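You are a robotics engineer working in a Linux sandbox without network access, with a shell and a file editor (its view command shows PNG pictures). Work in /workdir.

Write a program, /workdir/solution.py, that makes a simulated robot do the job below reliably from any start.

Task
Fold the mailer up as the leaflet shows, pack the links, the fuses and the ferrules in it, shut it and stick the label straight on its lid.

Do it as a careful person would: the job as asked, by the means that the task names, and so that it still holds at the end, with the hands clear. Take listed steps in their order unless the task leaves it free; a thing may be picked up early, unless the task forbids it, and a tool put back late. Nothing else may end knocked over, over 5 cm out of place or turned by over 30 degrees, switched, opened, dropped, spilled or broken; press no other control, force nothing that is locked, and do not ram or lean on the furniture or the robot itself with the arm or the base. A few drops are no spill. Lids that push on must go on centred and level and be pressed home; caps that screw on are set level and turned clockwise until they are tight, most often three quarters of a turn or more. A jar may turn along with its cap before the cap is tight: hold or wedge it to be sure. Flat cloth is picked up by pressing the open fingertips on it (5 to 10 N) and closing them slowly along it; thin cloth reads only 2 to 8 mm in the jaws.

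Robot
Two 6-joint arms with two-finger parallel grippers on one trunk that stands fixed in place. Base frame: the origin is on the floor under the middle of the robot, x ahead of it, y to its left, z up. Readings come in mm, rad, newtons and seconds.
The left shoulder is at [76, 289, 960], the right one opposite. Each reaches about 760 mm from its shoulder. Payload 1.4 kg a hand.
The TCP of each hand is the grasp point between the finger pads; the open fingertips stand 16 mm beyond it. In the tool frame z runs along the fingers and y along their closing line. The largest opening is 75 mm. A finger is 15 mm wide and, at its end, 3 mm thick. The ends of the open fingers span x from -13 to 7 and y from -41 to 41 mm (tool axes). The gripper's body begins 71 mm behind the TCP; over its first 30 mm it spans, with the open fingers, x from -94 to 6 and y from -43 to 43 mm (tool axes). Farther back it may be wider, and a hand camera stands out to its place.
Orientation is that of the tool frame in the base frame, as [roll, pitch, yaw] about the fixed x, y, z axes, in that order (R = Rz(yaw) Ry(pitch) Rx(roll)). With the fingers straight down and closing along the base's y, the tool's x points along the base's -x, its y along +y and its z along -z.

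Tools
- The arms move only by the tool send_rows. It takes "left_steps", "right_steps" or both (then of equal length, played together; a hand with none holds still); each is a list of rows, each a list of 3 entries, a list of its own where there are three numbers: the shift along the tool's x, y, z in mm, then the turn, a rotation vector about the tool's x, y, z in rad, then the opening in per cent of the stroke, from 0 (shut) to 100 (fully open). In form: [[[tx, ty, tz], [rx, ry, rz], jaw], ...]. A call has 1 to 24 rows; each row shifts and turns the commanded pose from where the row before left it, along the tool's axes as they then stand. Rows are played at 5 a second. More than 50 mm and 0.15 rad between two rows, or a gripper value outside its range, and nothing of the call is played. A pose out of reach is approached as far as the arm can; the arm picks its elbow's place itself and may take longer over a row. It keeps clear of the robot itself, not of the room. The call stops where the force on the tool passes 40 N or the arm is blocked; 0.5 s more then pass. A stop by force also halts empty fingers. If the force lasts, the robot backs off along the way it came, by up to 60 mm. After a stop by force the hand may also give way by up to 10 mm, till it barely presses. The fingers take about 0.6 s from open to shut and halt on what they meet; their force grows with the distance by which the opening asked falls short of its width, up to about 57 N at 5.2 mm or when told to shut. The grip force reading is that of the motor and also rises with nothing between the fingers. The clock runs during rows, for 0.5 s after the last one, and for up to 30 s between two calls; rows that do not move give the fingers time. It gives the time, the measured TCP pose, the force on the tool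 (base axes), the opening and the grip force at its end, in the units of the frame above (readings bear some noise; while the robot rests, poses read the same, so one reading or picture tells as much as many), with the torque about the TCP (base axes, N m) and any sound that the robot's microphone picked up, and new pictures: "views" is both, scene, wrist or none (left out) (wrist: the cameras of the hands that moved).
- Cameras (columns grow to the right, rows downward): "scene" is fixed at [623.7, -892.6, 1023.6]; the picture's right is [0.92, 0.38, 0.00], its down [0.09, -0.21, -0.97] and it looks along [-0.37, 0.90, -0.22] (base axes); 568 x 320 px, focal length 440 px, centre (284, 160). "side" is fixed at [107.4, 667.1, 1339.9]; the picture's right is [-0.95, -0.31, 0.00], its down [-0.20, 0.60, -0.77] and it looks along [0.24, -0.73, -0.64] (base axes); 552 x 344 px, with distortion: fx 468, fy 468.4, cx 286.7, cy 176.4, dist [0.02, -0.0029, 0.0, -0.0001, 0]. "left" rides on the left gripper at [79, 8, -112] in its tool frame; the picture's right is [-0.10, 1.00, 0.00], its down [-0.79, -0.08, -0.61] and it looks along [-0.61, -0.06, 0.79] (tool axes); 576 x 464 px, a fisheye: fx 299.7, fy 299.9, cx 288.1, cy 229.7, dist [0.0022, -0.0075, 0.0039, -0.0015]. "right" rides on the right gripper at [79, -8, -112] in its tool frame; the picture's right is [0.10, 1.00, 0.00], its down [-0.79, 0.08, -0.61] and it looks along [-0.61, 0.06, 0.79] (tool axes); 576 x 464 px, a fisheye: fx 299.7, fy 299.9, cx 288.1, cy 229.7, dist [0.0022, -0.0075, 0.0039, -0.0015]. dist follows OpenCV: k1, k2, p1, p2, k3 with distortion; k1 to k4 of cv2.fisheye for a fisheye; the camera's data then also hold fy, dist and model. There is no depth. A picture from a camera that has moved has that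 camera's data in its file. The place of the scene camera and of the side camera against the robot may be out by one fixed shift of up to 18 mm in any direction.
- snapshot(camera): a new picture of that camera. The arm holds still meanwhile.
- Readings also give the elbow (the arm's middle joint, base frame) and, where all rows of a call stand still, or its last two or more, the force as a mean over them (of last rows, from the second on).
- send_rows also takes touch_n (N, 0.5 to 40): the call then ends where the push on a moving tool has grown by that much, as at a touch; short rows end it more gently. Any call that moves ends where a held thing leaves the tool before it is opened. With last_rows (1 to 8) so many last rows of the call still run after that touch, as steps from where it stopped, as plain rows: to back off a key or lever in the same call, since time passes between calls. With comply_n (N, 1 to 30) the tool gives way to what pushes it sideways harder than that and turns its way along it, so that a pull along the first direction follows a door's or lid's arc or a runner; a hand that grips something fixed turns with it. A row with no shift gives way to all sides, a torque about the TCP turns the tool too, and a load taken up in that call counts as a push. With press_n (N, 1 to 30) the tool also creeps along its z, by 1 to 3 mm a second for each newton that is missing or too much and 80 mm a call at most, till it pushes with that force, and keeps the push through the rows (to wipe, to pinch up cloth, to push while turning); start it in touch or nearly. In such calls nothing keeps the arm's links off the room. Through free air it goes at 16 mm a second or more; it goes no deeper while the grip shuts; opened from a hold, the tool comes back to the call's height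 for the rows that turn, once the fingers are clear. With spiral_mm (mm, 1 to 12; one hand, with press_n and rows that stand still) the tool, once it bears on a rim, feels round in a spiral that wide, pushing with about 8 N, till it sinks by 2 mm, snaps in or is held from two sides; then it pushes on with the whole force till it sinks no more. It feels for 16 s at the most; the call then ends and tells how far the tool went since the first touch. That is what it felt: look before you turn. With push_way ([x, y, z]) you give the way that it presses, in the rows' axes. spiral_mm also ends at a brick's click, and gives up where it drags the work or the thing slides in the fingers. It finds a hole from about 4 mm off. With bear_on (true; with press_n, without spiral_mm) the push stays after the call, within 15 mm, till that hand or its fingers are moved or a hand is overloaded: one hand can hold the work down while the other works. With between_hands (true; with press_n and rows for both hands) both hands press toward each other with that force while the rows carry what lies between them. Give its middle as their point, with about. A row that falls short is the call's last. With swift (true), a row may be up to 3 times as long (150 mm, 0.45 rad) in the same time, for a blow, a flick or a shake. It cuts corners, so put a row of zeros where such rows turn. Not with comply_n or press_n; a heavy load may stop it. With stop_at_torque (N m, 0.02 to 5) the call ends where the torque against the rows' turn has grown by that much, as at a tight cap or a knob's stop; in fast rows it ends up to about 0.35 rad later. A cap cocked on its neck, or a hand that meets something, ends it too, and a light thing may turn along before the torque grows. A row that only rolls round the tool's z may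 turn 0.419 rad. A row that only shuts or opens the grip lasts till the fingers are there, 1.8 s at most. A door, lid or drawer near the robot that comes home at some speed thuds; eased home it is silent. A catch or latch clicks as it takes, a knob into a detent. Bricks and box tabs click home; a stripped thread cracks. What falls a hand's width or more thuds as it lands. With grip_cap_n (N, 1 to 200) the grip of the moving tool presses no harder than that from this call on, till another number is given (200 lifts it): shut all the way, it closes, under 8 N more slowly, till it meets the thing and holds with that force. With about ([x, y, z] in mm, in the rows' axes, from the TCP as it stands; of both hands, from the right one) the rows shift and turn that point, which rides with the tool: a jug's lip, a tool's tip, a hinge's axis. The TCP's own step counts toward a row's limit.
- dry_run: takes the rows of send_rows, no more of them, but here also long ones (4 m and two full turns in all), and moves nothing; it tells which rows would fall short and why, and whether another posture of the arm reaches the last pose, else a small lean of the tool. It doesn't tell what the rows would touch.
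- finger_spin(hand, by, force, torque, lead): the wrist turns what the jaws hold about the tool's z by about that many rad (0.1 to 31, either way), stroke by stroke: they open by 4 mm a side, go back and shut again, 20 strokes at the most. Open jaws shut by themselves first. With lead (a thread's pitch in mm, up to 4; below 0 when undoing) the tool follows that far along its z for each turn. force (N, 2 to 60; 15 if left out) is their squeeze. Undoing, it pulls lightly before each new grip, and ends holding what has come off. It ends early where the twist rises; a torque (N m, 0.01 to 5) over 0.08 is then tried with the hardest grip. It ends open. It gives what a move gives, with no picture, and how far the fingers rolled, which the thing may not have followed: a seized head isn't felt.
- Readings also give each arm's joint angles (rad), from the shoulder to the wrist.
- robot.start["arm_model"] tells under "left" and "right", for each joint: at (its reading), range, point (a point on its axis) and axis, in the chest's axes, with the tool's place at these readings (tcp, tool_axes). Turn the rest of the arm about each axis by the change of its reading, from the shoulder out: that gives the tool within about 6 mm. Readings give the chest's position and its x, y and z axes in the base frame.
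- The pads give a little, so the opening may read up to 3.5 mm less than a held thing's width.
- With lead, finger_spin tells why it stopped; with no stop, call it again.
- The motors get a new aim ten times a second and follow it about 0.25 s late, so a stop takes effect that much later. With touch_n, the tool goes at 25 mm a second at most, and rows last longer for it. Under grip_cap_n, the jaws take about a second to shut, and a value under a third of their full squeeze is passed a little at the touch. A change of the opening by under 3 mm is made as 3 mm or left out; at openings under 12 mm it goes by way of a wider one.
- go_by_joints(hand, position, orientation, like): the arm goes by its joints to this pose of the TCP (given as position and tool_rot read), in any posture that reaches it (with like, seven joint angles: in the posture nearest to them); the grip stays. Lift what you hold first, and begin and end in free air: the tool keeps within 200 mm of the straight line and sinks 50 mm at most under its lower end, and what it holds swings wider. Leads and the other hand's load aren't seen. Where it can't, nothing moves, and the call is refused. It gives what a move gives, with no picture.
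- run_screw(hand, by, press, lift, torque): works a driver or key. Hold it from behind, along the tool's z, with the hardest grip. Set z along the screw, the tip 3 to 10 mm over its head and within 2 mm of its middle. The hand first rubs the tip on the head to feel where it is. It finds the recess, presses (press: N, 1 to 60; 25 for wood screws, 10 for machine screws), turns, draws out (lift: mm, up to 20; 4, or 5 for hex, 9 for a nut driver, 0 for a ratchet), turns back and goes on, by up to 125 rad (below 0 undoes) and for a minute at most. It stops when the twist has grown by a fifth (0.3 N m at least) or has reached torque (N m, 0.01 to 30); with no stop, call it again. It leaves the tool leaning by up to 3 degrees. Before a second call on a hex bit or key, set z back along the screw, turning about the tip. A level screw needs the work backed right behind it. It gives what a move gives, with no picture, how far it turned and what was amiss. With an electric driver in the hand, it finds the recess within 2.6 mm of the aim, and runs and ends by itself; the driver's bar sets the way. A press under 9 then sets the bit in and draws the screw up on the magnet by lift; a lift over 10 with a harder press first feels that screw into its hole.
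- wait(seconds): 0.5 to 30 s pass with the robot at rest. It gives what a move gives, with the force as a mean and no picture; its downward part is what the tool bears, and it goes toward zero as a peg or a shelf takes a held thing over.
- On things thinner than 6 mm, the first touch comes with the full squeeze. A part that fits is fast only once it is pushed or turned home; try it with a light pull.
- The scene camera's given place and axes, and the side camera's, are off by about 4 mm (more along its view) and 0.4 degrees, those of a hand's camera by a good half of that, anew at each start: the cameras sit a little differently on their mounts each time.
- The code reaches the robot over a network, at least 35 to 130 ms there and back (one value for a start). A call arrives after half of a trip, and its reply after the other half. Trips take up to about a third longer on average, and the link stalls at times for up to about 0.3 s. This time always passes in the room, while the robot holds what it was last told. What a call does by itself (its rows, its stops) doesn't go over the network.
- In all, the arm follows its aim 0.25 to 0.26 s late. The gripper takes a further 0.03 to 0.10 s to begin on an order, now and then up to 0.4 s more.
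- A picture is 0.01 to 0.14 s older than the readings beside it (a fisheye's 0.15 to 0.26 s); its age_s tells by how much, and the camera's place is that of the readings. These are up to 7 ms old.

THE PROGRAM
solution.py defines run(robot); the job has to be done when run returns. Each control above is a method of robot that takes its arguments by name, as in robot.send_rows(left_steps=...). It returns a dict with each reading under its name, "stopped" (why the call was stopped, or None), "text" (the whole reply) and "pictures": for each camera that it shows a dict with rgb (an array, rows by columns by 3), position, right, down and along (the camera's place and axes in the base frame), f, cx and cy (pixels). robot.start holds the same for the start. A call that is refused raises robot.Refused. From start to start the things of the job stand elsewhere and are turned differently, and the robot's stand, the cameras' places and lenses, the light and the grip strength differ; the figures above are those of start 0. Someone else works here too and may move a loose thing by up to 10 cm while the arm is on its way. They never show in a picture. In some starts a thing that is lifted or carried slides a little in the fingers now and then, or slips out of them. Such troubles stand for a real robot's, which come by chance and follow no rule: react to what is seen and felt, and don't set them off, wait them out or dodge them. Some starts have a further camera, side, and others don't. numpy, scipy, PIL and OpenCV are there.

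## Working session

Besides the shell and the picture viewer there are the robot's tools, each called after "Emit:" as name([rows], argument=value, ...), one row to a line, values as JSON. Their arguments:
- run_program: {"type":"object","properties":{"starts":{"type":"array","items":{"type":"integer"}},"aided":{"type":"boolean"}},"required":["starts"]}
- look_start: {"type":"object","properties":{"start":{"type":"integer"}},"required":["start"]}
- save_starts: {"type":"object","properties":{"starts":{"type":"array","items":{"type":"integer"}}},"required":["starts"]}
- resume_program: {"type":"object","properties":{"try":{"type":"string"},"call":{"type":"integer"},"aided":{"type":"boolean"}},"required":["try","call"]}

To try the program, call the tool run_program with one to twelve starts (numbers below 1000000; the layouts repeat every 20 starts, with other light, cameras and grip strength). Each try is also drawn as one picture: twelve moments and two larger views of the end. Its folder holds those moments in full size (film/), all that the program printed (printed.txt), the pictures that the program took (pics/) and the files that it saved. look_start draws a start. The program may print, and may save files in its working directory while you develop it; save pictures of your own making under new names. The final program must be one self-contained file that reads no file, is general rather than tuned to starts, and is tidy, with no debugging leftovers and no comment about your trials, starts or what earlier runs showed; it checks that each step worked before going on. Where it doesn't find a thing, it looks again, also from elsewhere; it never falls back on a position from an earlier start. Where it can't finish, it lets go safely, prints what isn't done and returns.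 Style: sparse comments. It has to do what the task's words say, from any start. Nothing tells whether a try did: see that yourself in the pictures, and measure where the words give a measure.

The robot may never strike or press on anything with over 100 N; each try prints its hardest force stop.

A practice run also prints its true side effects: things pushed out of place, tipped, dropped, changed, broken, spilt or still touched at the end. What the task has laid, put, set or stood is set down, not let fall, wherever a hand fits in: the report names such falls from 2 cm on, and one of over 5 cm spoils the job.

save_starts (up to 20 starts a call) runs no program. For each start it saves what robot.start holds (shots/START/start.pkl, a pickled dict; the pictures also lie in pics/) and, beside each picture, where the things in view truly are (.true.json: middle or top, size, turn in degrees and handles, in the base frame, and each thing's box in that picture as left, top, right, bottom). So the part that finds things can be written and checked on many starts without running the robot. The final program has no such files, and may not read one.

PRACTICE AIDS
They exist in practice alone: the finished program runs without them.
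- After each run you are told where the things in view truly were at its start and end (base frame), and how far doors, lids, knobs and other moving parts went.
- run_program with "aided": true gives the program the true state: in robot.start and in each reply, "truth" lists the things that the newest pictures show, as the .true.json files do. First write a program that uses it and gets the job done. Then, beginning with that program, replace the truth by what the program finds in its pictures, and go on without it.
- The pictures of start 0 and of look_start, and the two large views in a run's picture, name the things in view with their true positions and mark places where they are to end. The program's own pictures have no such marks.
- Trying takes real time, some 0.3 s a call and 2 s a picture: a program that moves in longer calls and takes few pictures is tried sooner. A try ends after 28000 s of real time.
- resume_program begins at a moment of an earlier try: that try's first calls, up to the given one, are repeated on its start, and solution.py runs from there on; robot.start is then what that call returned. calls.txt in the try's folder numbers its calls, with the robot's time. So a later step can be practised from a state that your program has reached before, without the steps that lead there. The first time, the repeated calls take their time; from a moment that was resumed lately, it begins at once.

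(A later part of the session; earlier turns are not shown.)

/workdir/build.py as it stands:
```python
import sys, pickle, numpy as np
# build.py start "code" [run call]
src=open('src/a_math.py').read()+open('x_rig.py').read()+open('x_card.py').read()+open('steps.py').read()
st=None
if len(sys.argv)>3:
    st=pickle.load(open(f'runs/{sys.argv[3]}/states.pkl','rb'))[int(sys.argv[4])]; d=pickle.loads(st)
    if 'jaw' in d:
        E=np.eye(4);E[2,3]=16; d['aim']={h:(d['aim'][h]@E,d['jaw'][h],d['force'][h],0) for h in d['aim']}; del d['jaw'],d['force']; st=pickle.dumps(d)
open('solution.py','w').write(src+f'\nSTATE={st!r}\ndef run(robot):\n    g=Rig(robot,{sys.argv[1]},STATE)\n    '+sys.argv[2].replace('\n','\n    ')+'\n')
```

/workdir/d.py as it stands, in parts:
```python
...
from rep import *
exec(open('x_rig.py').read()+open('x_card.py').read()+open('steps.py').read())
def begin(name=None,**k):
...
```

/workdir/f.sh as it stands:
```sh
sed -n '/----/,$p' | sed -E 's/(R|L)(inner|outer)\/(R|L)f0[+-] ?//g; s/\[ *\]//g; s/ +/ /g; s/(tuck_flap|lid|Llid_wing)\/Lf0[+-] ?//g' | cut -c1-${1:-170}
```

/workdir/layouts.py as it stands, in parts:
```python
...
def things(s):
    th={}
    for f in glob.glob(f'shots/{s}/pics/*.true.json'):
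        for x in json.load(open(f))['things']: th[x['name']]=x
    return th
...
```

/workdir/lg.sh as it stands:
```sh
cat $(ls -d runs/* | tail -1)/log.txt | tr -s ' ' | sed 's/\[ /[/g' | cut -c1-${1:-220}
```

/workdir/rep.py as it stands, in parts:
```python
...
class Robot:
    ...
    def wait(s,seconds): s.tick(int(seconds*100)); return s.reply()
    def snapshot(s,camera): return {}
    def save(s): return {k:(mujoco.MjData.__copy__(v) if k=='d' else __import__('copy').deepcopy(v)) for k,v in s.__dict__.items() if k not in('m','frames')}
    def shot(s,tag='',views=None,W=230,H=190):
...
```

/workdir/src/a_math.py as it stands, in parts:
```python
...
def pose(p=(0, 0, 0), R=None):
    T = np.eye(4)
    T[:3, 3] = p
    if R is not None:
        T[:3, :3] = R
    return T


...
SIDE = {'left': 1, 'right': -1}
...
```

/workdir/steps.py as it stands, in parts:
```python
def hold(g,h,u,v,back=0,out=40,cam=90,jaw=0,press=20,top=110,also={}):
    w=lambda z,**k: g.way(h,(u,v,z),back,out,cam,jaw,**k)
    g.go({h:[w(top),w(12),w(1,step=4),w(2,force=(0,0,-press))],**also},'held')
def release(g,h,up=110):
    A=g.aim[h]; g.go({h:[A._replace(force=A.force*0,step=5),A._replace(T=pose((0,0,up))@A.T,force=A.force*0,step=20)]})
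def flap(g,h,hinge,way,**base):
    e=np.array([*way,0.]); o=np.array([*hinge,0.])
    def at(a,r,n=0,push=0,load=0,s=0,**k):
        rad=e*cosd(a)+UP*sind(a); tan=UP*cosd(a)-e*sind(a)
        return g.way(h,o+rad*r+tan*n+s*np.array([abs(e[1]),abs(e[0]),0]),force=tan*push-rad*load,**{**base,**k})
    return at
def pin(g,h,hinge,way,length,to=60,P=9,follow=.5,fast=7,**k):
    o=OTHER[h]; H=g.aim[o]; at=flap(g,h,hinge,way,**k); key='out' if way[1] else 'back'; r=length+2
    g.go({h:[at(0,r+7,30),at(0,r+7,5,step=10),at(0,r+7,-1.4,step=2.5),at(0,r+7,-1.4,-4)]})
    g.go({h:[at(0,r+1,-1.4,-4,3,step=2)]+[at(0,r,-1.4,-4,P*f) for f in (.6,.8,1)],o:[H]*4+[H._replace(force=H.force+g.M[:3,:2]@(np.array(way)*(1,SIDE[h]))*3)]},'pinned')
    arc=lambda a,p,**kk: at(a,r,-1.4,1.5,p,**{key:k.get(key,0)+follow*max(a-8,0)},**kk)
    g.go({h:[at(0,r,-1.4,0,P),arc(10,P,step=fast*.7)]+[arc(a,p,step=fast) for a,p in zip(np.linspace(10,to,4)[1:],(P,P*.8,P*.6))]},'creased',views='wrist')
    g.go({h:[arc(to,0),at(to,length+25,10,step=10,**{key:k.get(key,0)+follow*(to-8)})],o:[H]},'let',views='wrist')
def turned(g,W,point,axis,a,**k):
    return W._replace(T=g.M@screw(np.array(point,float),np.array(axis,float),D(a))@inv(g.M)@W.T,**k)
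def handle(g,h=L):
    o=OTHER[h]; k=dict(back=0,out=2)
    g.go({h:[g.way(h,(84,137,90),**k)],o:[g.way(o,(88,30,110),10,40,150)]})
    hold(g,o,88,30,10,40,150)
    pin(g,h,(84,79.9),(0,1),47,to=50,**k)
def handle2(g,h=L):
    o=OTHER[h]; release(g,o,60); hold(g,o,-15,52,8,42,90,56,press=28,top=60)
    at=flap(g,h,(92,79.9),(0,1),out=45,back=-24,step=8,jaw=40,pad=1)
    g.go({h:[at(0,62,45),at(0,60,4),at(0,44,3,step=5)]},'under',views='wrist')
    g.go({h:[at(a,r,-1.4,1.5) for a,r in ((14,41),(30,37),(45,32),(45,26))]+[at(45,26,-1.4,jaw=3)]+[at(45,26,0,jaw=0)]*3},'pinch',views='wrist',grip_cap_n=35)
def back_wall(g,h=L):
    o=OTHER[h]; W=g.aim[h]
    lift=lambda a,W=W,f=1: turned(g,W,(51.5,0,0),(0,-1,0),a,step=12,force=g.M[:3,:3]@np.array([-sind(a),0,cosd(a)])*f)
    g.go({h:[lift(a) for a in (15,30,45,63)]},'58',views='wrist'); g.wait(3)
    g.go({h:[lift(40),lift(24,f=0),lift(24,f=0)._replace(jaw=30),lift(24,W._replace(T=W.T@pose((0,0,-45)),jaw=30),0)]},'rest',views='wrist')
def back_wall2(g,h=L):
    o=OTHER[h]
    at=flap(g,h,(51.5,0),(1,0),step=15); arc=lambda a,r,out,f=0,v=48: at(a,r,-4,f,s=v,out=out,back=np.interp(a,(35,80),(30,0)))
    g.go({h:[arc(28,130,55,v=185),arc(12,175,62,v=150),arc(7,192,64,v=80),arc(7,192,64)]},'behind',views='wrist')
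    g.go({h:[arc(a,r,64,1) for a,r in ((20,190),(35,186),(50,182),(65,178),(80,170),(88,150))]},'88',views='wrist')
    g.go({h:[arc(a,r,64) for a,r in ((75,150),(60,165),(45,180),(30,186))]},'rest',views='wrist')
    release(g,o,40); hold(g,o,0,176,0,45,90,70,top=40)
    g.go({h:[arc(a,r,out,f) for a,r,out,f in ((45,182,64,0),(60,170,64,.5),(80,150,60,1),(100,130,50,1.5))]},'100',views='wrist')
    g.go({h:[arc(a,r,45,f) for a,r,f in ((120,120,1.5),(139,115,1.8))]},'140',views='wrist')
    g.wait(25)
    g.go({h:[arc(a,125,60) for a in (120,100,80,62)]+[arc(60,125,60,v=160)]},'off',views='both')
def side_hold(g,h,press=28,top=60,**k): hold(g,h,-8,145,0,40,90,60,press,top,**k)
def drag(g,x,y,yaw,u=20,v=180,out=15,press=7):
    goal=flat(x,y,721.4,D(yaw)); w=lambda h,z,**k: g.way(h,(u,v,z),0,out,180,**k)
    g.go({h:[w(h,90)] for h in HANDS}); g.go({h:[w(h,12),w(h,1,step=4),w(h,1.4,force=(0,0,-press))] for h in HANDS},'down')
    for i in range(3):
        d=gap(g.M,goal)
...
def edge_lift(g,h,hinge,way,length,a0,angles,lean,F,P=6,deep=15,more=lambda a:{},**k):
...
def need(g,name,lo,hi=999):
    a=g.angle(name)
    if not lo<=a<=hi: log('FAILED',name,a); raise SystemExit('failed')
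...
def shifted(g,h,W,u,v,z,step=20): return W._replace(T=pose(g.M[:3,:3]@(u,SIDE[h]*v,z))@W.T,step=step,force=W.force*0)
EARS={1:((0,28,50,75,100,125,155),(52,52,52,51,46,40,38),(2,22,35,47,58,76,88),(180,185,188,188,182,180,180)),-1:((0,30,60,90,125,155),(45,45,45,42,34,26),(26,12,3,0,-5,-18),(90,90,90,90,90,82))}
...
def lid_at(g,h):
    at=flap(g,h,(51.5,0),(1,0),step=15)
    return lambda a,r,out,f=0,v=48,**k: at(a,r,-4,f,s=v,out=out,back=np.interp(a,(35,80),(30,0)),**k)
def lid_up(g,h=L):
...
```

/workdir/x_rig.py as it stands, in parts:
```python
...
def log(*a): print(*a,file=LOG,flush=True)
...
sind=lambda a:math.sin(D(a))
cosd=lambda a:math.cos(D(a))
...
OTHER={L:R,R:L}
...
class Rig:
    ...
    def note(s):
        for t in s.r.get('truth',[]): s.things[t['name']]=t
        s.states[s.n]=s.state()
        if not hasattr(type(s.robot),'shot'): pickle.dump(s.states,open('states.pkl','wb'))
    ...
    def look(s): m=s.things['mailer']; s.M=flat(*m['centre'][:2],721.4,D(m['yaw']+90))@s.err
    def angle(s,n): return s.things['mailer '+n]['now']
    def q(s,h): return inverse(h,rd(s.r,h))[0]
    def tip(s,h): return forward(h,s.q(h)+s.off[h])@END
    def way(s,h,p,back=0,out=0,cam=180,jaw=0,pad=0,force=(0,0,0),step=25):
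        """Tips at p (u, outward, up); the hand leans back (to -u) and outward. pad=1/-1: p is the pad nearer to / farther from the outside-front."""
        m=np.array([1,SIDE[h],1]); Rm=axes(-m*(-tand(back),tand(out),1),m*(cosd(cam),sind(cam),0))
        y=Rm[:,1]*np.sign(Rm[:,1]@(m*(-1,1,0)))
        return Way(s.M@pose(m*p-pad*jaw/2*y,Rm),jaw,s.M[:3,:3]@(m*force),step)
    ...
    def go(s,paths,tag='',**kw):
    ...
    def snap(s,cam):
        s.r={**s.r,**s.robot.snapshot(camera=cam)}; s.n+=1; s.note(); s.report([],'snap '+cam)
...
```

```bash
cd /workdir && cp steps.py steps_v3.py && python3 - <<'E'
import re
s=open('steps.py').read()
def cut(name):
    global s
    s=re.sub(r'def '+name+r'\(.*?\n(?=def |EARS|\Z)','',s,flags=re.S)
for n in 'pin handle handle2 back_wall back_wall2 front_wall front_wall2 ear ears first_half side_stroke lid_up front_pin back_over front_over'.split(): cut(n)
s+='''def pin(g,h,hinge,way,length,to=60,P=9,follow=.5,fast=7,**k):
    o=OTHER[h]; H=g.aim[o]; at=flap(g,h,hinge,way,**k); key='out' if way[1] else 'back'; r=length+2
    g.go({h:[at(0,r+12,30),at(0,r+12,5,step=10),at(0,r+12,-1.4,step=2.5),at(0,r+12,-1.4,-5.5)]})
    g.go({h:[at(0,r+1,-1.4,-5,3,step=2.5)]+[at(0,r,-1.4,-5,P*f) for f in (.6,.8,1)],o:[H]*4+[H._replace(force=H.force+g.M[:3,:2]@(np.array(way)*(1,SIDE[h]))*3)]},'pinned')
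    arc=lambda a,p,**kk: at(a,r,-1.4,1.5,p,**{key:k.get(key,0)+follow*max(a-8,0)},**kk)
    g.go({h:[at(0,r,-1.4,0,P),arc(10,P,step=fast*.7)]+[arc(a,p,step=fast) for a,p in zip(np.linspace(10,to,4)[1:],(P,P*.8,P*.6))]},'creased',views='wrist')
    g.go({h:[arc(to,0),at(to,length+25,10,step=10,**{key:k.get(key,0)+follow*(to-8)})],o:[H]},'let',views='wrist')
def handle(g,h=L):
    o=OTHER[h]; k=dict(back=4,out=2)
    g.go({h:[g.way(h,(84,141,90),**k)],o:[g.way(o,(88,30,110),10,40,150)]})
    hold(g,o,88,30,10,40,150)
    pin(g,h,(84,79.9),(0,1),47,to=50,**k); need(g,h+' back ear',15)
def pinch(g,h=L):
    o=OTHER[h]; release(g,o,60); hold(g,o,-73,60,-5,36,102,0,press=18,top=60)
    at=flap(g,h,(92,79.9),(0,1),out=45,back=-24,step=8,jaw=40,pad=1)
    g.go({h:[at(0,62,45),at(0,60,4),at(0,44,3,step=5)]},'under')
    g.go({h:[at(a,r,-1.4,1.5) for a,r in ((14,41),(30,37),(45,32),(45,26))]+[at(45,26,-1.4,jaw=3)]+[at(45,26,0,jaw=0)]*3},'pinch',views='wrist',grip_cap_n=35)
def tilt(g,h=L,top=57):
    o=OTHER[h]; W=g.aim[h]
    lift=lambda a,f=0: turned(g,W,(-51.5,0,0),(0,-1,0),a,step=12,force=g.M[:3,:3]@np.array([-sind(a),0,cosd(a)])*f)
    g.go({h:[lift(a,1.5) for a in (15,30,45,top)]},'tilt',views='wrist'); g.wait(6)
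    g.go({h:[lift(42,.5),lift(28)]}); A=g.aim[o]; g.go({o:[A._replace(force=A.force*0),shifted(g,o,A,-10,25,50)]})
    g.go({h:[lift(14),lift(0)],o:[g.way(o,(-60,140,80),0,45,95),g.way(o,(-3,158,60),0,45,90,70)]},'down',views='wrist'); need(g,'front wall',15)
    hold(g,o,-3,158,0,45,90,70,30,top=60)
def back_wall(g,h=L):
    W=g.aim[h]
    lift=lambda a,W=W,f=.5: turned(g,W,(51.5,0,0),(0,-1,0),a,step=12,force=g.M[:3,:3]@np.array([-sind(a),0,cosd(a)])*f)
    g.go({h:[lift(a) for a in (15,30,45,65)]},'65',views='wrist'); g.wait(5)
    g.go({h:[lift(42),lift(27,f=0),lift(27,f=0)._replace(jaw=30),lift(27,W._replace(T=W.T@pose((0,0,-45)),jaw=30),0)]},'rest',views='wrist'); need(g,'back wall',15)
def back_over(g,h=L,F=14):
    arc=lid_at(g,h); a0=g.angle('back wall')
    g.go({h:[g.way(h,(130,175,150),20,55,180),arc(a0+12,190,58,v=115),arc(a0-14,188,62,v=108),arc(a0-14,188,64)]},'behind')
    g.go({h:[arc(a,r,out,f) for a,r,out,f in ((a0,187,64,.5),(45,183,64,1),(65,174,64,1),(80,155,60,1),(100,130,50,1.5),(120,108,45,1.8))]},'120',views='wrist')
    g.look(); g.go({h:[arc(a,r,45,f,step=8) for a,r,f in ((130,80,2.5),(140,57,3.6))]},'140',views='wrist'); g.look(); need(g,'back wall',125)
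    g.go({h:[arc(a,57,45,step=8)._replace(force=g.M[:3,:3]@(-.2*f,0,-f)) for a,f in ((146,F*.6),(154,F))]},'over',views='wrist')
    g.wait(8); g.snap(h)
    g.go({h:[arc(a,r,out) for a,r,out in ((136,62,45),(118,100,50),(98,135,60),(74,140,60))]+[arc(66,140,60,v=160)]},'off',views='both')
def front_over(g,h=L,F=14):
    o=OTHER[h]; a0=g.angle('front wall'); g.go({h:[g.way(h,(-30,200,130),0,20,130),g.way(h,(-115,150,120),2,0,90),g.way(h,(-120,-35,90),2,0,90)]})
    if g.aim[o].force[2]>-5: hold(g,o,-8,148,0,42,90,66,30,top=60)
    edge_lift(g,h,(-51.5,-35),(-1,0),71,a0,[a for a in (20,35,50,70,90) if a>a0+8],lambda a:np.interp(a,(20,55),(2,14)),2.5,P=4,cam=90,more=lambda a:dict(out=np.interp(a,(15,50),(0,22))))
    at=flap(g,h,(-51.5,-25),(-1,0),cam=90,step=10,back=8,out=25)
    g.look(); g.go({h:[at(a,57,-4,f) for a,f in ((100,2.7),(118,2.8),(140,3.4))]},'140',views='wrist'); g.look(); need(g,'front wall',125)
    g.go({h:[at(a,57,-4)._replace(force=g.M[:3,:3]@(.2*f,0,-f)) for a,f in ((146,F*.6),(154,F))]},'over',views='wrist')
    g.wait(8); g.snap(h)
    g.go({h:[at(a,57,-4) for a in (140,120,100,80,70)]+[shifted(g,h,at(68,57,-4),0,0,70)]},'off',views='wrist')
def walls(g):
    handle(g); g.look(); pinch(g); tilt(g); back_wall(g); g.look(); back_over(g); g.look()
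    if g.M[0,3]<360: release(g,R,60); drag(g,370,g.M[1,3],0); g.look()
    front_over(g); g.look()
'''
open('steps.py','w').write(s)
E
for c in "x=305,y=10,yaw=8" "x=369,y=-20,yaw=3"; do mkdir -p w; python3 d.py "
r,g=begin($c); r.shot=lambda *a:0; log('----'); g.quiet=0
walls(g); keep('walls',r,g)
" | bash f.sh 150 | grep -E "ARMS|SLAB|LIMIT|FAIL|reach|tilt|down|rest|120|140|off|up |palm|f[2-4]|motor|neck"; echo; done
```

```text
11 tilt l e[-1 3 -3] F[ 7 0 -3] [-23 2] 9 53 back=4 front=53 Lback_ear=45 [front/Rf0- Lback_ear/Lf0+ Lback_ear/Lf0-] SLAB0
13 l e[-2 3 -3] F[-4 1 1] [-6 2] 8 26 front=26 Lback_ear=46 [front/Rf0- Lback_ear/Lf0+ Lback_ear/Lf0-] SLAB9
15 down l e[ 3 -1 0] F[-2 0 1] r e[0 0 0] F[-5 1 2] [-5 10] 3 2 front=23 Lback_ear=43 lid=3 [Lback_ear/Lf0+ Lback_ear/Lf0-]
19 rest l e[0 0 0] F[ 3 -1 -2] [-5 11] 7 back=24 front=23 Lback_ear=21 [Lback_ear/Lf0+ Lback_ear/Lf0- Lback_ear/Lf1- Lback_ear/Lf1+]
22 120 l e[ 1 -5 8] F[3 1 5] [-2 0] 7 2 back=115 front=23 Lback_ear=20 Louter=-5 Lwall_top=2 lid=9 [lid/Lf1- Llid_wing/Lf1+][]
23 140 l e[-8 -6 14] F[-3 2 12] [-1 0] 8 back=136 front=23 lid=3 [] SLAB0
24 over l e[-2 -7 17] F[ 3 6 26] [0 0] 8 back=142 front=23 Lback_ear=-7 lid=2 Rback_ear=-9 [] SLAB-23
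27 off l e[1 1 0] F[-5 -3 2] [-1 -1] 8 back=78 front=23 Lback_ear=16 [back/Lf0+ Llid_wing/Lf1+ Llid_wing/Lf1-] SLAB-8
30 down l e[-1 0 0] F[1 0 9] r e[-1 0 0] F[1 1 9] [0 0] 8 back=78 front=23 Lback_ear=16 SLAB9
38 held r e[-1 0 3] F[ 1 -1 32] [0 0] 7 back=78 front=23 Lback_ear=16 ARMS-4
39 l e[-1 0 0] F[1 0 3] [0 0] 7 back=78 front=23 Lback_ear=16 SLAB-6
40 up l e[-1 -4 3] F[-6 3 3] [4 0] 6 back=78 front=85 Lback_ear=16 [front/Lf0+] SLAB-6
41 140 l e[ -2 -12 5] F[-7 2 6] [1 0] 6 back=78 front=134 Lback_ear=16 [front/Lf0+ ]
44 snap left [1 0] 6 back=78 front=140 Lback_ear=16 Lfront_ear=-6 Rfront_ear=-6 
45 off l e[ 1 -1 3] F[ 1 0 -2] [1 0] 5 back=78 front=79 Lback_ear=16 [front/Lf0+ ]

11 tilt l e[-1 4 -3] F[ 6 0 -2] [-23 2] 4 53 back=4 front=52 Lback_ear=45 [front/Rf0- Lback_ear/Lf0+ Lback_ear/Lf0-]
15 down l e[3 0 1] F[-6 0 2] r e[0 0 0] F[-5 2 2] [-5 10] -2 2 front=24 Lback_ear=43 lid=4 [Lback_ear/Lf0+ Lback_ear/Lf0-]
19 rest l e[1 1 1] F[ 5 -1 -1] [-4 11] 2 back=24 front=23 Lback_ear=21 [Lback_ear/Lf0+ Lback_ear/Lf0- Lback_ear/Lf1- Lback_ear/Lf1+]
22 120 l e[ 0 -5 9] F[ 6 -1 1] [-3 -1] 3 2 back=115 front=23 Lback_ear=20 Louter=-5 Lwall_top=2 lid=9 [lid/Lf1- Llid_wing/Lf1+][]
23 140 l e[-5 -6 13] F[-4 2 10] [-1 0] 3 back=135 front=23 Lback_ear=3 []
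26 snap left [-1 0] 3 back=140 front=23 Lback_ear=-5 Rback_ear=-6 
27 off l e[1 2 0] F[-6 -2 1] [-2 0] 4 back=77 front=23 Lback_ear=16 [back/Lf0+ Llid_wing/Lf1+ Llid_wing/Lf2+ Llid_wing/Lf1-]
30 down l e[-1 -1 0] F[1 0 9] r e[-1 0 0] F[1 0 9] [0 0] 4 back=77 front=23 Lback_ear=16 
37 held r e[-1 0 3] F[ 1 -1 32] [0 0] 1 back=77 front=23 Lback_ear=16 ARMS-4
38 l e[-1 0 0] F[1 0 3] [1 0] 1 back=77 front=23 Lback_ear=16 SLAB14
39 up l e[-1 -4 4] F[-7 4 3] [4 0] 0 back=77 front=85 Lback_ear=16 [front/Lf0+] SLAB14
40 140 l e[ -2 -13 6] F[-7 2 5] [1 0] 0 back=77 front=134 Lback_ear=16 [front/Lf0+ front/Lf0-]
43 snap left [1 0] -1 back=77 front=140 Lback_ear=16 Lfront_ear=-6 Rfront_ear=-6 
44 off l e[ 1 -1 3] F[ 1 0 -2] [1 0] -1 back=77 front=79 Lback_ear=16 [front/Lf0+ ]
Traceback (most recent call last):
  File "/workdir/d.py", line 32, in <module>
    try: exec(sys.argv[1])
         ~~~~^^^^^^^^^^^^^
  File "<string>", line 3, in <module>
  File "/workdir/d.py", line 9, in keep
    def keep(name,r,g): os.makedirs('st',exist_ok=True); pickle.dump((r.save(),g.state()),open(f'st/{name}.pkl','wb'))
                                                         ~~~~~~~~~~~^^^^^^^^^^^^^^^^^^^^^^^^^^^^^^^^^^^^^^^^^^^^^^^^^^
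_pickle.PicklingError: Can't pickle <function <lambda> at 0x7fe7b086b560>: attribute lookup <lambda> on __main__ failed
Traceback (most recent call last):
  File "/workdir/d.py", line 32, in <module>
    try: exec(sys.argv[1])
         ~~~~^^^^^^^^^^^^^
  File "<string>", line 3, in <module>
  File "/workdir/d.py", line 9, in keep
    def keep(name,r,g): os.makedirs('st',exist_ok=True); pickle.dump((r.save(),g.state()),open(f'st/{name}.pkl','wb'))
                                                         ~~~~~~~~~~~^^^^^^^^^^^^^^^^^^^^^^^^^^^^^^^^^^^^^^^^^^^^^^^^^^
_pickle.PicklingError: Can't pickle <function <lambda> at 0x7f393ef33560>: attribute lookup <lambda> on __main__ failed
```

```bash
cd /workdir && python3 - <<'E'
s=open('steps.py').read()
s=s.replace("back=np.interp(a,(35,80),(30,0)),**k)","back=np.interp(a,(35,80,115,140),(30,0,0,-16)),**k)")
s=s.replace("""a0=g.angle('front wall'); g.go({h:[g.way(h,(-30,200,130),0,20,130),g.way(h,(-115,150,120),2,0,90),g.way(h,(-120,-35,90),2,0,90)]})
    if g.aim[o].force[2]>-5: hold(g,o,-8,148,0,42,90,66,30,top=60)
""","""a0=g.angle('front wall')
    if g.aim[o].force[2]>-5: hold(g,o,-8,148,0,42,90,66,30,top=60)
    g.go({h:[g.way(h,(-30,200,130),0,20,130),g.way(h,(-110,150,110),2,0,90),g.way(h,(-118,-30,75),2,0,90)]})
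""")
s=s.replace("""    o=OTHER[h]; W=g.aim[h]
    lift=lambda a,f=0: turned(g,W,(-51.5""","""    o=OTHER[h]; W=g.aim[h]._replace(T=g.tip(h))
    lift=lambda a,f=0: turned(g,W,(-51.5""")
open('steps.py','w').write(s)
s=open('rep.py').read()
s=s.replace("if k not in('m','frames')","if k not in('m','frames','shot')")
open('rep.py','w').write(s)
E
python3 d.py "
r,g=begin(x=308,y=10,yaw=8); r.shot=lambda *a:0; log('----'); g.quiet=0
walls(g); keep('walls',r,g)
" | bash f.sh 150 | grep -E "ARMS|SLAB|LIMIT|FAIL|reach|down|palm|f[2-4]|motor|neck"; python3 build.py 16 "walls(g)" 013_start16 2
```

```text
11 tilt l e[-1 3 -3] F[ 7 0 -4] [-23 2] 8 54 back=3 front=54 Lback_ear=44 [front/Rf0- Lback_ear/Lf0+ Lback_ear/Lf0-] SLAB2
13 l e[-1 3 -3] F[-4 0 1] [-6 2] 8 27 front=26 Lback_ear=44 [front/Rf0- Lback_ear/Lf0+ Lback_ear/Lf0-] SLAB11
15 down l e[ 2 -1 0] F[-2 0 1] r e[0 0 0] F[-5 1 2] [-5 9] 4 2 front=24 Lback_ear=42 lid=3 [Lback_ear/Lf0+ Lback_ear/Lf0-]
27 off l e[1 1 0] F[-5 -3 2] [-1 0] 8 back=79 front=23 Lback_ear=15 lid=4 [Llid_wing/Lf1+ Llid_wing/Lf2+ Llid_wing/Lf1-]
30 down l e[-1 0 0] F[1 0 9] r e[-1 0 0] F[1 1 9] [0 0] 8 back=79 front=23 Lback_ear=15 lid=4 SLAB14
39 l e[-2 0 0] F[0 0 3] [1 0] 7 back=79 front=23 Lback_ear=15 lid=4 SLAB-4
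40 up l e[-1 -4 3] F[-6 4 3] [4 0] 6 back=79 front=85 Lback_ear=15 lid=4 [front/Lf0+] SLAB-4
```

Emit:
resume_program(try="013_start16", call=2, aided=true)

```text
start 16: the program crashed; ended at 69 s after 19 calls; force stops 0; side effects: mb box right roll is still touched; mb box right inner is still touched; picture: runs/050_start16/film.png
truly, at the start (base frame, mm): mailer middle [324.0, 10.0, 721.0], turned -87.0 degrees; links middle [565.0, -179.0, 737.0], turned -4.0 degrees; mailer inside top [328.0, 10.0, 723.0], turned -87.0 degrees; fuses middle [560.0, -257.0, 737.0], turned -4.0 degrees; ferrules middle [554.0, -334.0, 737.0], turned -4.0 degrees; label middle [441.0, 424.0, 795.0], turned -91.0 degrees; mailer left outer wall middle [318.0, 129.0, 721.0], turned to -0.0 degrees (shut 90.0, open 0.0); mailer left wall top middle [316.0, 168.0, 721.0], turned to -0.0 degrees (shut 90.0, open 0.0); mailer left back ear middle [404.0, 117.0, 721.0], turned to 0.0 degrees (shut 90.0, open 0.0); mailer left front ear middle [233.0, 109.0, 721.0], turned to -0.0 degrees (shut 90.0, open 0.0); mailer left inner wall middle [314.0, 206.0, 721.0], turned to -0.0 degrees (shut 90.0, open 0.0); mailer back wall middle [411.0, 15.0, 721.0], turned to -0.0 degrees (shut 90.0, open 0.0); mailer front wall middle [237.0, 6.0, 721.0], turned to 0.0 degrees (shut 90.0, open 0.0); mailer left lid wing middle [491.0, 117.0, 721.0], turned to 0.0 degrees (shut 90.0, open 0.0); mailer lid middle [496.0, 19.0, 721.0], turned to -0.0 degrees (shut 90.0, open 0.0); mailer right outer wall middle [330.0, -109.0, 721.0], turned to -0.0 degrees (shut 90.0, open 0.0)
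truly, at the end (base frame, mm): mailer middle [323.0, 10.0, 721.0], turned -88.0 degrees; links middle [565.0, -179.0, 737.0], turned -4.0 degrees; mailer inside top [327.0, 10.0, 723.0], turned -88.0 degrees; fuses middle [560.0, -257.0, 737.0], turned -4.0 degrees; ferrules middle [554.0, -334.0, 737.0], turned -4.0 degrees; label middle [441.0, 424.0, 795.0], turned -91.0 degrees; mailer right wall top middle [329.0, -148.0, 721.0], turned to -0.4 degrees (shut 90.0, open 0.0); mailer right inner wall middle [331.0, -186.0, 722.0], turned to 0.4 degrees (shut 90.0, open 0.0); mailer right outer wall middle [328.0, -109.0, 722.0], turned to 0.0 degrees (shut 90.0, open 0.0); mailer left back ear middle [396.0, 114.0, 746.0], turned to 24.0 degrees (shut 90.0, open 0.0); mailer left lid wing middle [476.0, 114.0, 779.0], turned to 0.0 degrees (shut 90.0, open 0.0); mailer right back ear middle [408.0, -89.0, 738.0], turned to 1.0 degrees (shut 90.0, open 0.0); mailer right front ear middle [245.0, -96.0, 737.0], turned to 0.2 degrees (shut 90.0, open 0.0); mailer left outer wall middle [318.0, 129.0, 722.0], turned to 0.0 degrees (shut 90.0, open 0.0); mailer left wall top middle [317.0, 168.0, 722.0], turned to -0.0 degrees (shut 90.0, open 0.0); mailer left inner wall middle [315.0, 205.0, 722.0], turned to -0.0 degrees (shut 90.0, open 0.0)
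truly, parts that move: mailer left outer wall turns from 90 (shut) to 0 (open) degrees: -0 at the start, -0 to 0.1 on the way, 0 at the end; mailer left wall top turns from 90 (shut) to 0 (open) degrees: -0 at the start, -0 to -0 on the way, -0 at the end; mailer left back ear turns from 90 (shut) to 0 (open) degrees: 0 at the start, 0 to 50.8 on the way, 24 at the end; mailer left front ear turns from 90 (shut) to 0 (open) degrees: -0 at the start, -0 to -0 on the way, -0 at the end; mailer left inner wall turns from 90 (shut) to 0 (open) degrees: -0 at the start, -0 to -0 on the way, -0 at the end; mailer back wall turns from 90 (shut) to 0 (open) degrees: -0 at the start, -0.3 to 3.3 on the way, -0.1 at the end; mailer front wall turns from 90 (shut) to 0 (open) degrees: 0 at the start, 0 to 53.8 on the way, 26.1 at the end; mailer left lid wing turns from 90 (shut) to 0 (open) degrees: 0 at the start, 0 to 0 on the way, 0 at the end
failed
```

```bash
cd /workdir && ./lg.sh 200
```

```text
3 l e[-2 0 1] F[-3 1 0] r e[-2 1 0] F[0 1 -2] [0 0] 3 
4 held r e[-5 -2 1] F[2 0 20] [0 1] 3 
5 l e[-2 0 -3] F[-2 1 7] [0 1] 3 
6 pinned l e[-2 1 -2] F[-4 10 4] r e[-4 1 1] F[-1 -2 20] [0 1] 3 
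7 creased l e[-1 3 -2] F[2 4 2] [0 1] 3 Lback_ear=51 
8 let l e[-1 -1 0] F[-2 -1 -1] r e[-4 -2 1] F[0 1 22] [0 1] 3 Lback_ear=22 
9 r e[-2 0 -1] F[0 0 -2] [1 0] 3 Lback_ear=22 
10 held r e[-1 -3 3] F[0 -2 23] [1 0] 3 Lback_ear=22 
11 under l e[2 -1 -1] F[1 0 1] [1 0] 3 Lback_ear=22 
12 pinch l e[2 2 -3] F[-4 -1 0] [3 -1] 1 Lback_ear=45 
13 tilt l e[4 -1 2] F[6 -2 -3] [-20 1] 2 54 back=3 front=54 Lback_ear=46 Router=6 
15 l e[2 1 -1] F[-5 0 1] [-4 1] 2 26 front=26 Lback_ear=46 Router=5 
16 r e[0 -1 -2] F[2 3 -2] [-4 0] 2 26 front=26 Lback_ear=46 
17 down l e[-1 0 1] F[-3 -1 1] r e[-1 1 -3] F[-3 0 1] [2 -2] 1 Lback_ear=45 
18 held r e[-6 -2 -2] F[1 1 28] [2 -2] 1 Lback_ear=45 
19 65 l e[-1 -2 1] F[2 -2 1] [-1 -1] 2 Lback_ear=45 
21 rest l e[-2 1 -2] F[-1 -1 -1] [-1 -1] 2 Lback_ear=24 
FAILED back wall -0.1
```

```bash
cd /workdir && python3 - <<'E'
s=open('x_rig.py').read()
s=s.replace("    def angle(s,n): return s.things['mailer '+n]['now']","""    def angle(s,n):
        for cam in ('scene','side','left','right',0):
            if any(t['name']=='mailer '+n for t in s.r.get('truth',[])): break
            if not cam: log('STALE',n); break
            s.r={**s.r,**s.robot.snapshot(camera=cam)}; s.n+=1; s.note()
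        return s.things['mailer '+n]['now']""")
open('x_rig.py','w').write(s)
E
python3 build.py 16 "g.look(); back_over(g); g.look()
release(g,R,60); drag(g,370,g.M[1,3],0); g.look(); front_over(g); g.look(); log(g.angle('back wall'),g.angle('front wall'))" 050_start16 21
```

```text
(no output)
```

Emit:
resume_program(try="050_start16", call=21, aided=true)

```text
start 16: the program ran to its end; ended at 156 s after 39 calls; force stops 0; side effects: mb box right side is still touched; picture: runs/051_start16/film.png
truly, at the start (base frame, mm): mailer middle [324.0, 10.0, 721.0], turned -87.0 degrees; links middle [565.0, -179.0, 737.0], turned -4.0 degrees; mailer inside top [328.0, 10.0, 723.0], turned -87.0 degrees; fuses middle [560.0, -257.0, 737.0], turned -4.0 degrees; ferrules middle [554.0, -334.0, 737.0], turned -4.0 degrees; label middle [441.0, 424.0, 795.0], turned -91.0 degrees; mailer left outer wall middle [318.0, 129.0, 721.0], turned to -0.0 degrees (shut 90.0, open 0.0); mailer left wall top middle [316.0, 168.0, 721.0], turned to -0.0 degrees (shut 90.0, open 0.0); mailer left back ear middle [404.0, 117.0, 721.0], turned to 0.0 degrees (shut 90.0, open 0.0); mailer left front ear middle [233.0, 109.0, 721.0], turned to -0.0 degrees (shut 90.0, open 0.0); mailer left inner wall middle [314.0, 206.0, 721.0], turned to -0.0 degrees (shut 90.0, open 0.0); mailer back wall middle [411.0, 15.0, 721.0], turned to -0.0 degrees (shut 90.0, open 0.0); mailer front wall middle [237.0, 6.0, 721.0], turned to 0.0 degrees (shut 90.0, open 0.0); mailer left lid wing middle [491.0, 117.0, 721.0], turned to 0.0 degrees (shut 90.0, open 0.0); mailer lid middle [496.0, 19.0, 721.0], turned to -0.0 degrees (shut 90.0, open 0.0); mailer right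 outer wall middle [330.0, -109.0, 721.0], turned to -0.0 degrees (shut 90.0, open 0.0)
truly, at the end (base frame, mm): mailer middle [369.0, 10.0, 722.0], turned -90.0 degrees; links middle [565.0, -179.0, 737.0], turned -4.0 degrees; mailer inside top [373.0, 10.0, 723.0], turned -90.0 degrees; fuses middle [560.0, -257.0, 737.0], turned -4.0 degrees; ferrules middle [554.0, -334.0, 737.0], turned -4.0 degrees; label middle [441.0, 424.0, 795.0], turned -91.0 degrees; mailer right wall top middle [369.0, -148.0, 721.0], turned to 0.7 degrees (shut 90.0, open 0.0); mailer right inner wall middle [369.0, -186.0, 722.0], turned to 0.1 degrees (shut 90.0, open 0.0); mailer right outer wall middle [369.0, -109.0, 721.0], turned to -0.1 degrees (shut 90.0, open 0.0); mailer right front ear middle [311.0, -92.0, 755.0], turned to -14.5 degrees (shut 90.0, open 0.0); mailer right back ear middle [431.0, -91.0, 755.0], turned to -23.7 degrees (shut 90.0, open 0.0); mailer front wall middle [317.0, 10.0, 757.0], turned to 88.4 degrees (shut 90.0, open 0.0); mailer lid middle [425.0, 10.0, 842.0], turned to 0.6 degrees (shut 90.0, open 0.0); mailer right lid wing middle [425.0, -88.0, 842.0], turned to 0.2 degrees (shut 90.0, open 0.0); mailer tuck flap middle [428.0, 10.0, 924.0], turned to -0.0 degrees (shut 90.0, open 0.0); mailer left front ear middle [311.0, 112.0, 755.0], turned to -14.5 degrees (shut 90.0, open 0.0)
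truly, parts that move: mailer left outer wall turns from 90 (shut) to 0 (open) degrees: -0 at the start, -0 to 0.1 on the way, 0 at the end; mailer left wall top turns from 90 (shut) to 0 (open) degrees: -0 at the start, -0.1 to 1.2 on the way, -0.1 at the end; mailer left back ear turns from 90 (shut) to 0 (open) degrees: 0 at the start, -51.4 to 50.8 on the way, -23.6 at the end; mailer left front ear turns from 90 (shut) to 0 (open) degrees: -0 at the start, -32 to -0 on the way, -14.5 at the end; mailer left inner wall turns from 90 (shut) to 0 (open) degrees: -0 at the start, -0 to 1.2 on the way, 0.1 at the end; mailer back wall turns from 90 (shut) to 0 (open) degrees: -0 at the start, -0.3 to 154.8 on the way, 87.6 at the end; mailer front wall turns from 90 (shut) to 0 (open) degrees: 0 at the start, 0 to 149.8 on the way, 88.4 at the end; mailer left lid wing turns from 90 (shut) to 0 (open) degrees: 0 at the start, 0 to 0 on the way, 0 at the end
```

```bash
cd /workdir && ./lg.sh 200
```

```text
STALE back wall
27 behind l e[39 16 50] F[-1 8 14] [0 0] 2 
29 120 l e[1 -1 0] F[2 0 3] [0 0] 2 2 back=120 Lback_ear=14 lid=7 
30 140 l e[-6 -1 6] F[0 0 4] [0 0] 2 back=137 Rback_ear=-2 
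31 over l e[-3 -1 7] F[4 2 18] [0 0] 2 back=143 Lback_ear=-10 Rback_ear=-10 
33 snap left [0 0] 2 back=155 Lback_ear=-51 Rback_ear=-51 
34 off l e[-1 0 1] F[-4 -2 1] [0 0] 2 back=91 Lback_ear=-24 Rback_ear=-24 
35 r e[2 2 1] F[1 -1 -2] [0 0] 2 Lback_ear=-24 Rback_ear=-24 
36 l e[0 0 1] F[3 -1 -1] r e[-1 0 1] F[-3 -1 0] [0 0] 2 Lback_ear=-24 Rback_ear=-24 
37 down l e[-2 2 -3] F[0 0 6] r e[-1 -1 -1] F[-1 0 8] [0 0] 2 Lback_ear=-24 Rback_ear=-24 
38 drag l e[1 3 -3] F[-2 0 7] r e[-3 -2 0] F[-2 -1 8] [40 -1] 0 Lback_ear=-24 Rback_ear=-24 
39 drag l e[-5 3 -3] F[0 0 6] r e[-9 -2 0] F[-3 -1 9] [0 0] 0 Lback_ear=-24 Rback_ear=-24 
40 drag l e[-6 3 -3] F[-1 0 8] r e[-10 -2 0] F[-1 0 9] [6 0] 0 Lback_ear=-24 Rback_ear=-24 
41 l e[-2 -1 0] F[2 0 -2] r e[-1 2 0] F[4 0 -2] [0 0] 0 Lback_ear=-24 Rback_ear=-24 
STALE front wall
47 held r e[-10 -4 -3] F[-2 0 27] [0 0] 0 Lback_ear=-24 Rback_ear=-24 
49 l e[-1 1 0] F[-2 3 0] [0 0] 0 back=88 front=26 Rback_ear=-24 
50 l e[-1 1 0] F[0 2 3] [0 0] 0 back=88 front=26 Rback_ear=-24 
51 up l e[1 -2 3] F[-5 4 2] [0 0] 0 back=88 front=90 Rback_ear=-24 
52 140 l e[-3 -3 2] F[-6 1 4] [0 0] 0 back=88 front=136 Rback_ear=-24 
53 over l e[-8 -2 5] F[-7 3 19] [0 0] 0 back=88 front=143 Lfront_ear=-9 Rback_ear=-24 Rfront_ear=-10 
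55 snap left [0 0] 0 back=88 front=150 Lfront_ear=-32 Rback_ear=-24 Rfront_ear=-32 
56 off l e[1 1 2] F[0 -1 -2] [0 0] 0 front=88 Lfront_ear=-14 Rback_ear=-24 Rfront_ear=-14 
STALE back wall
87.6 88.4
```

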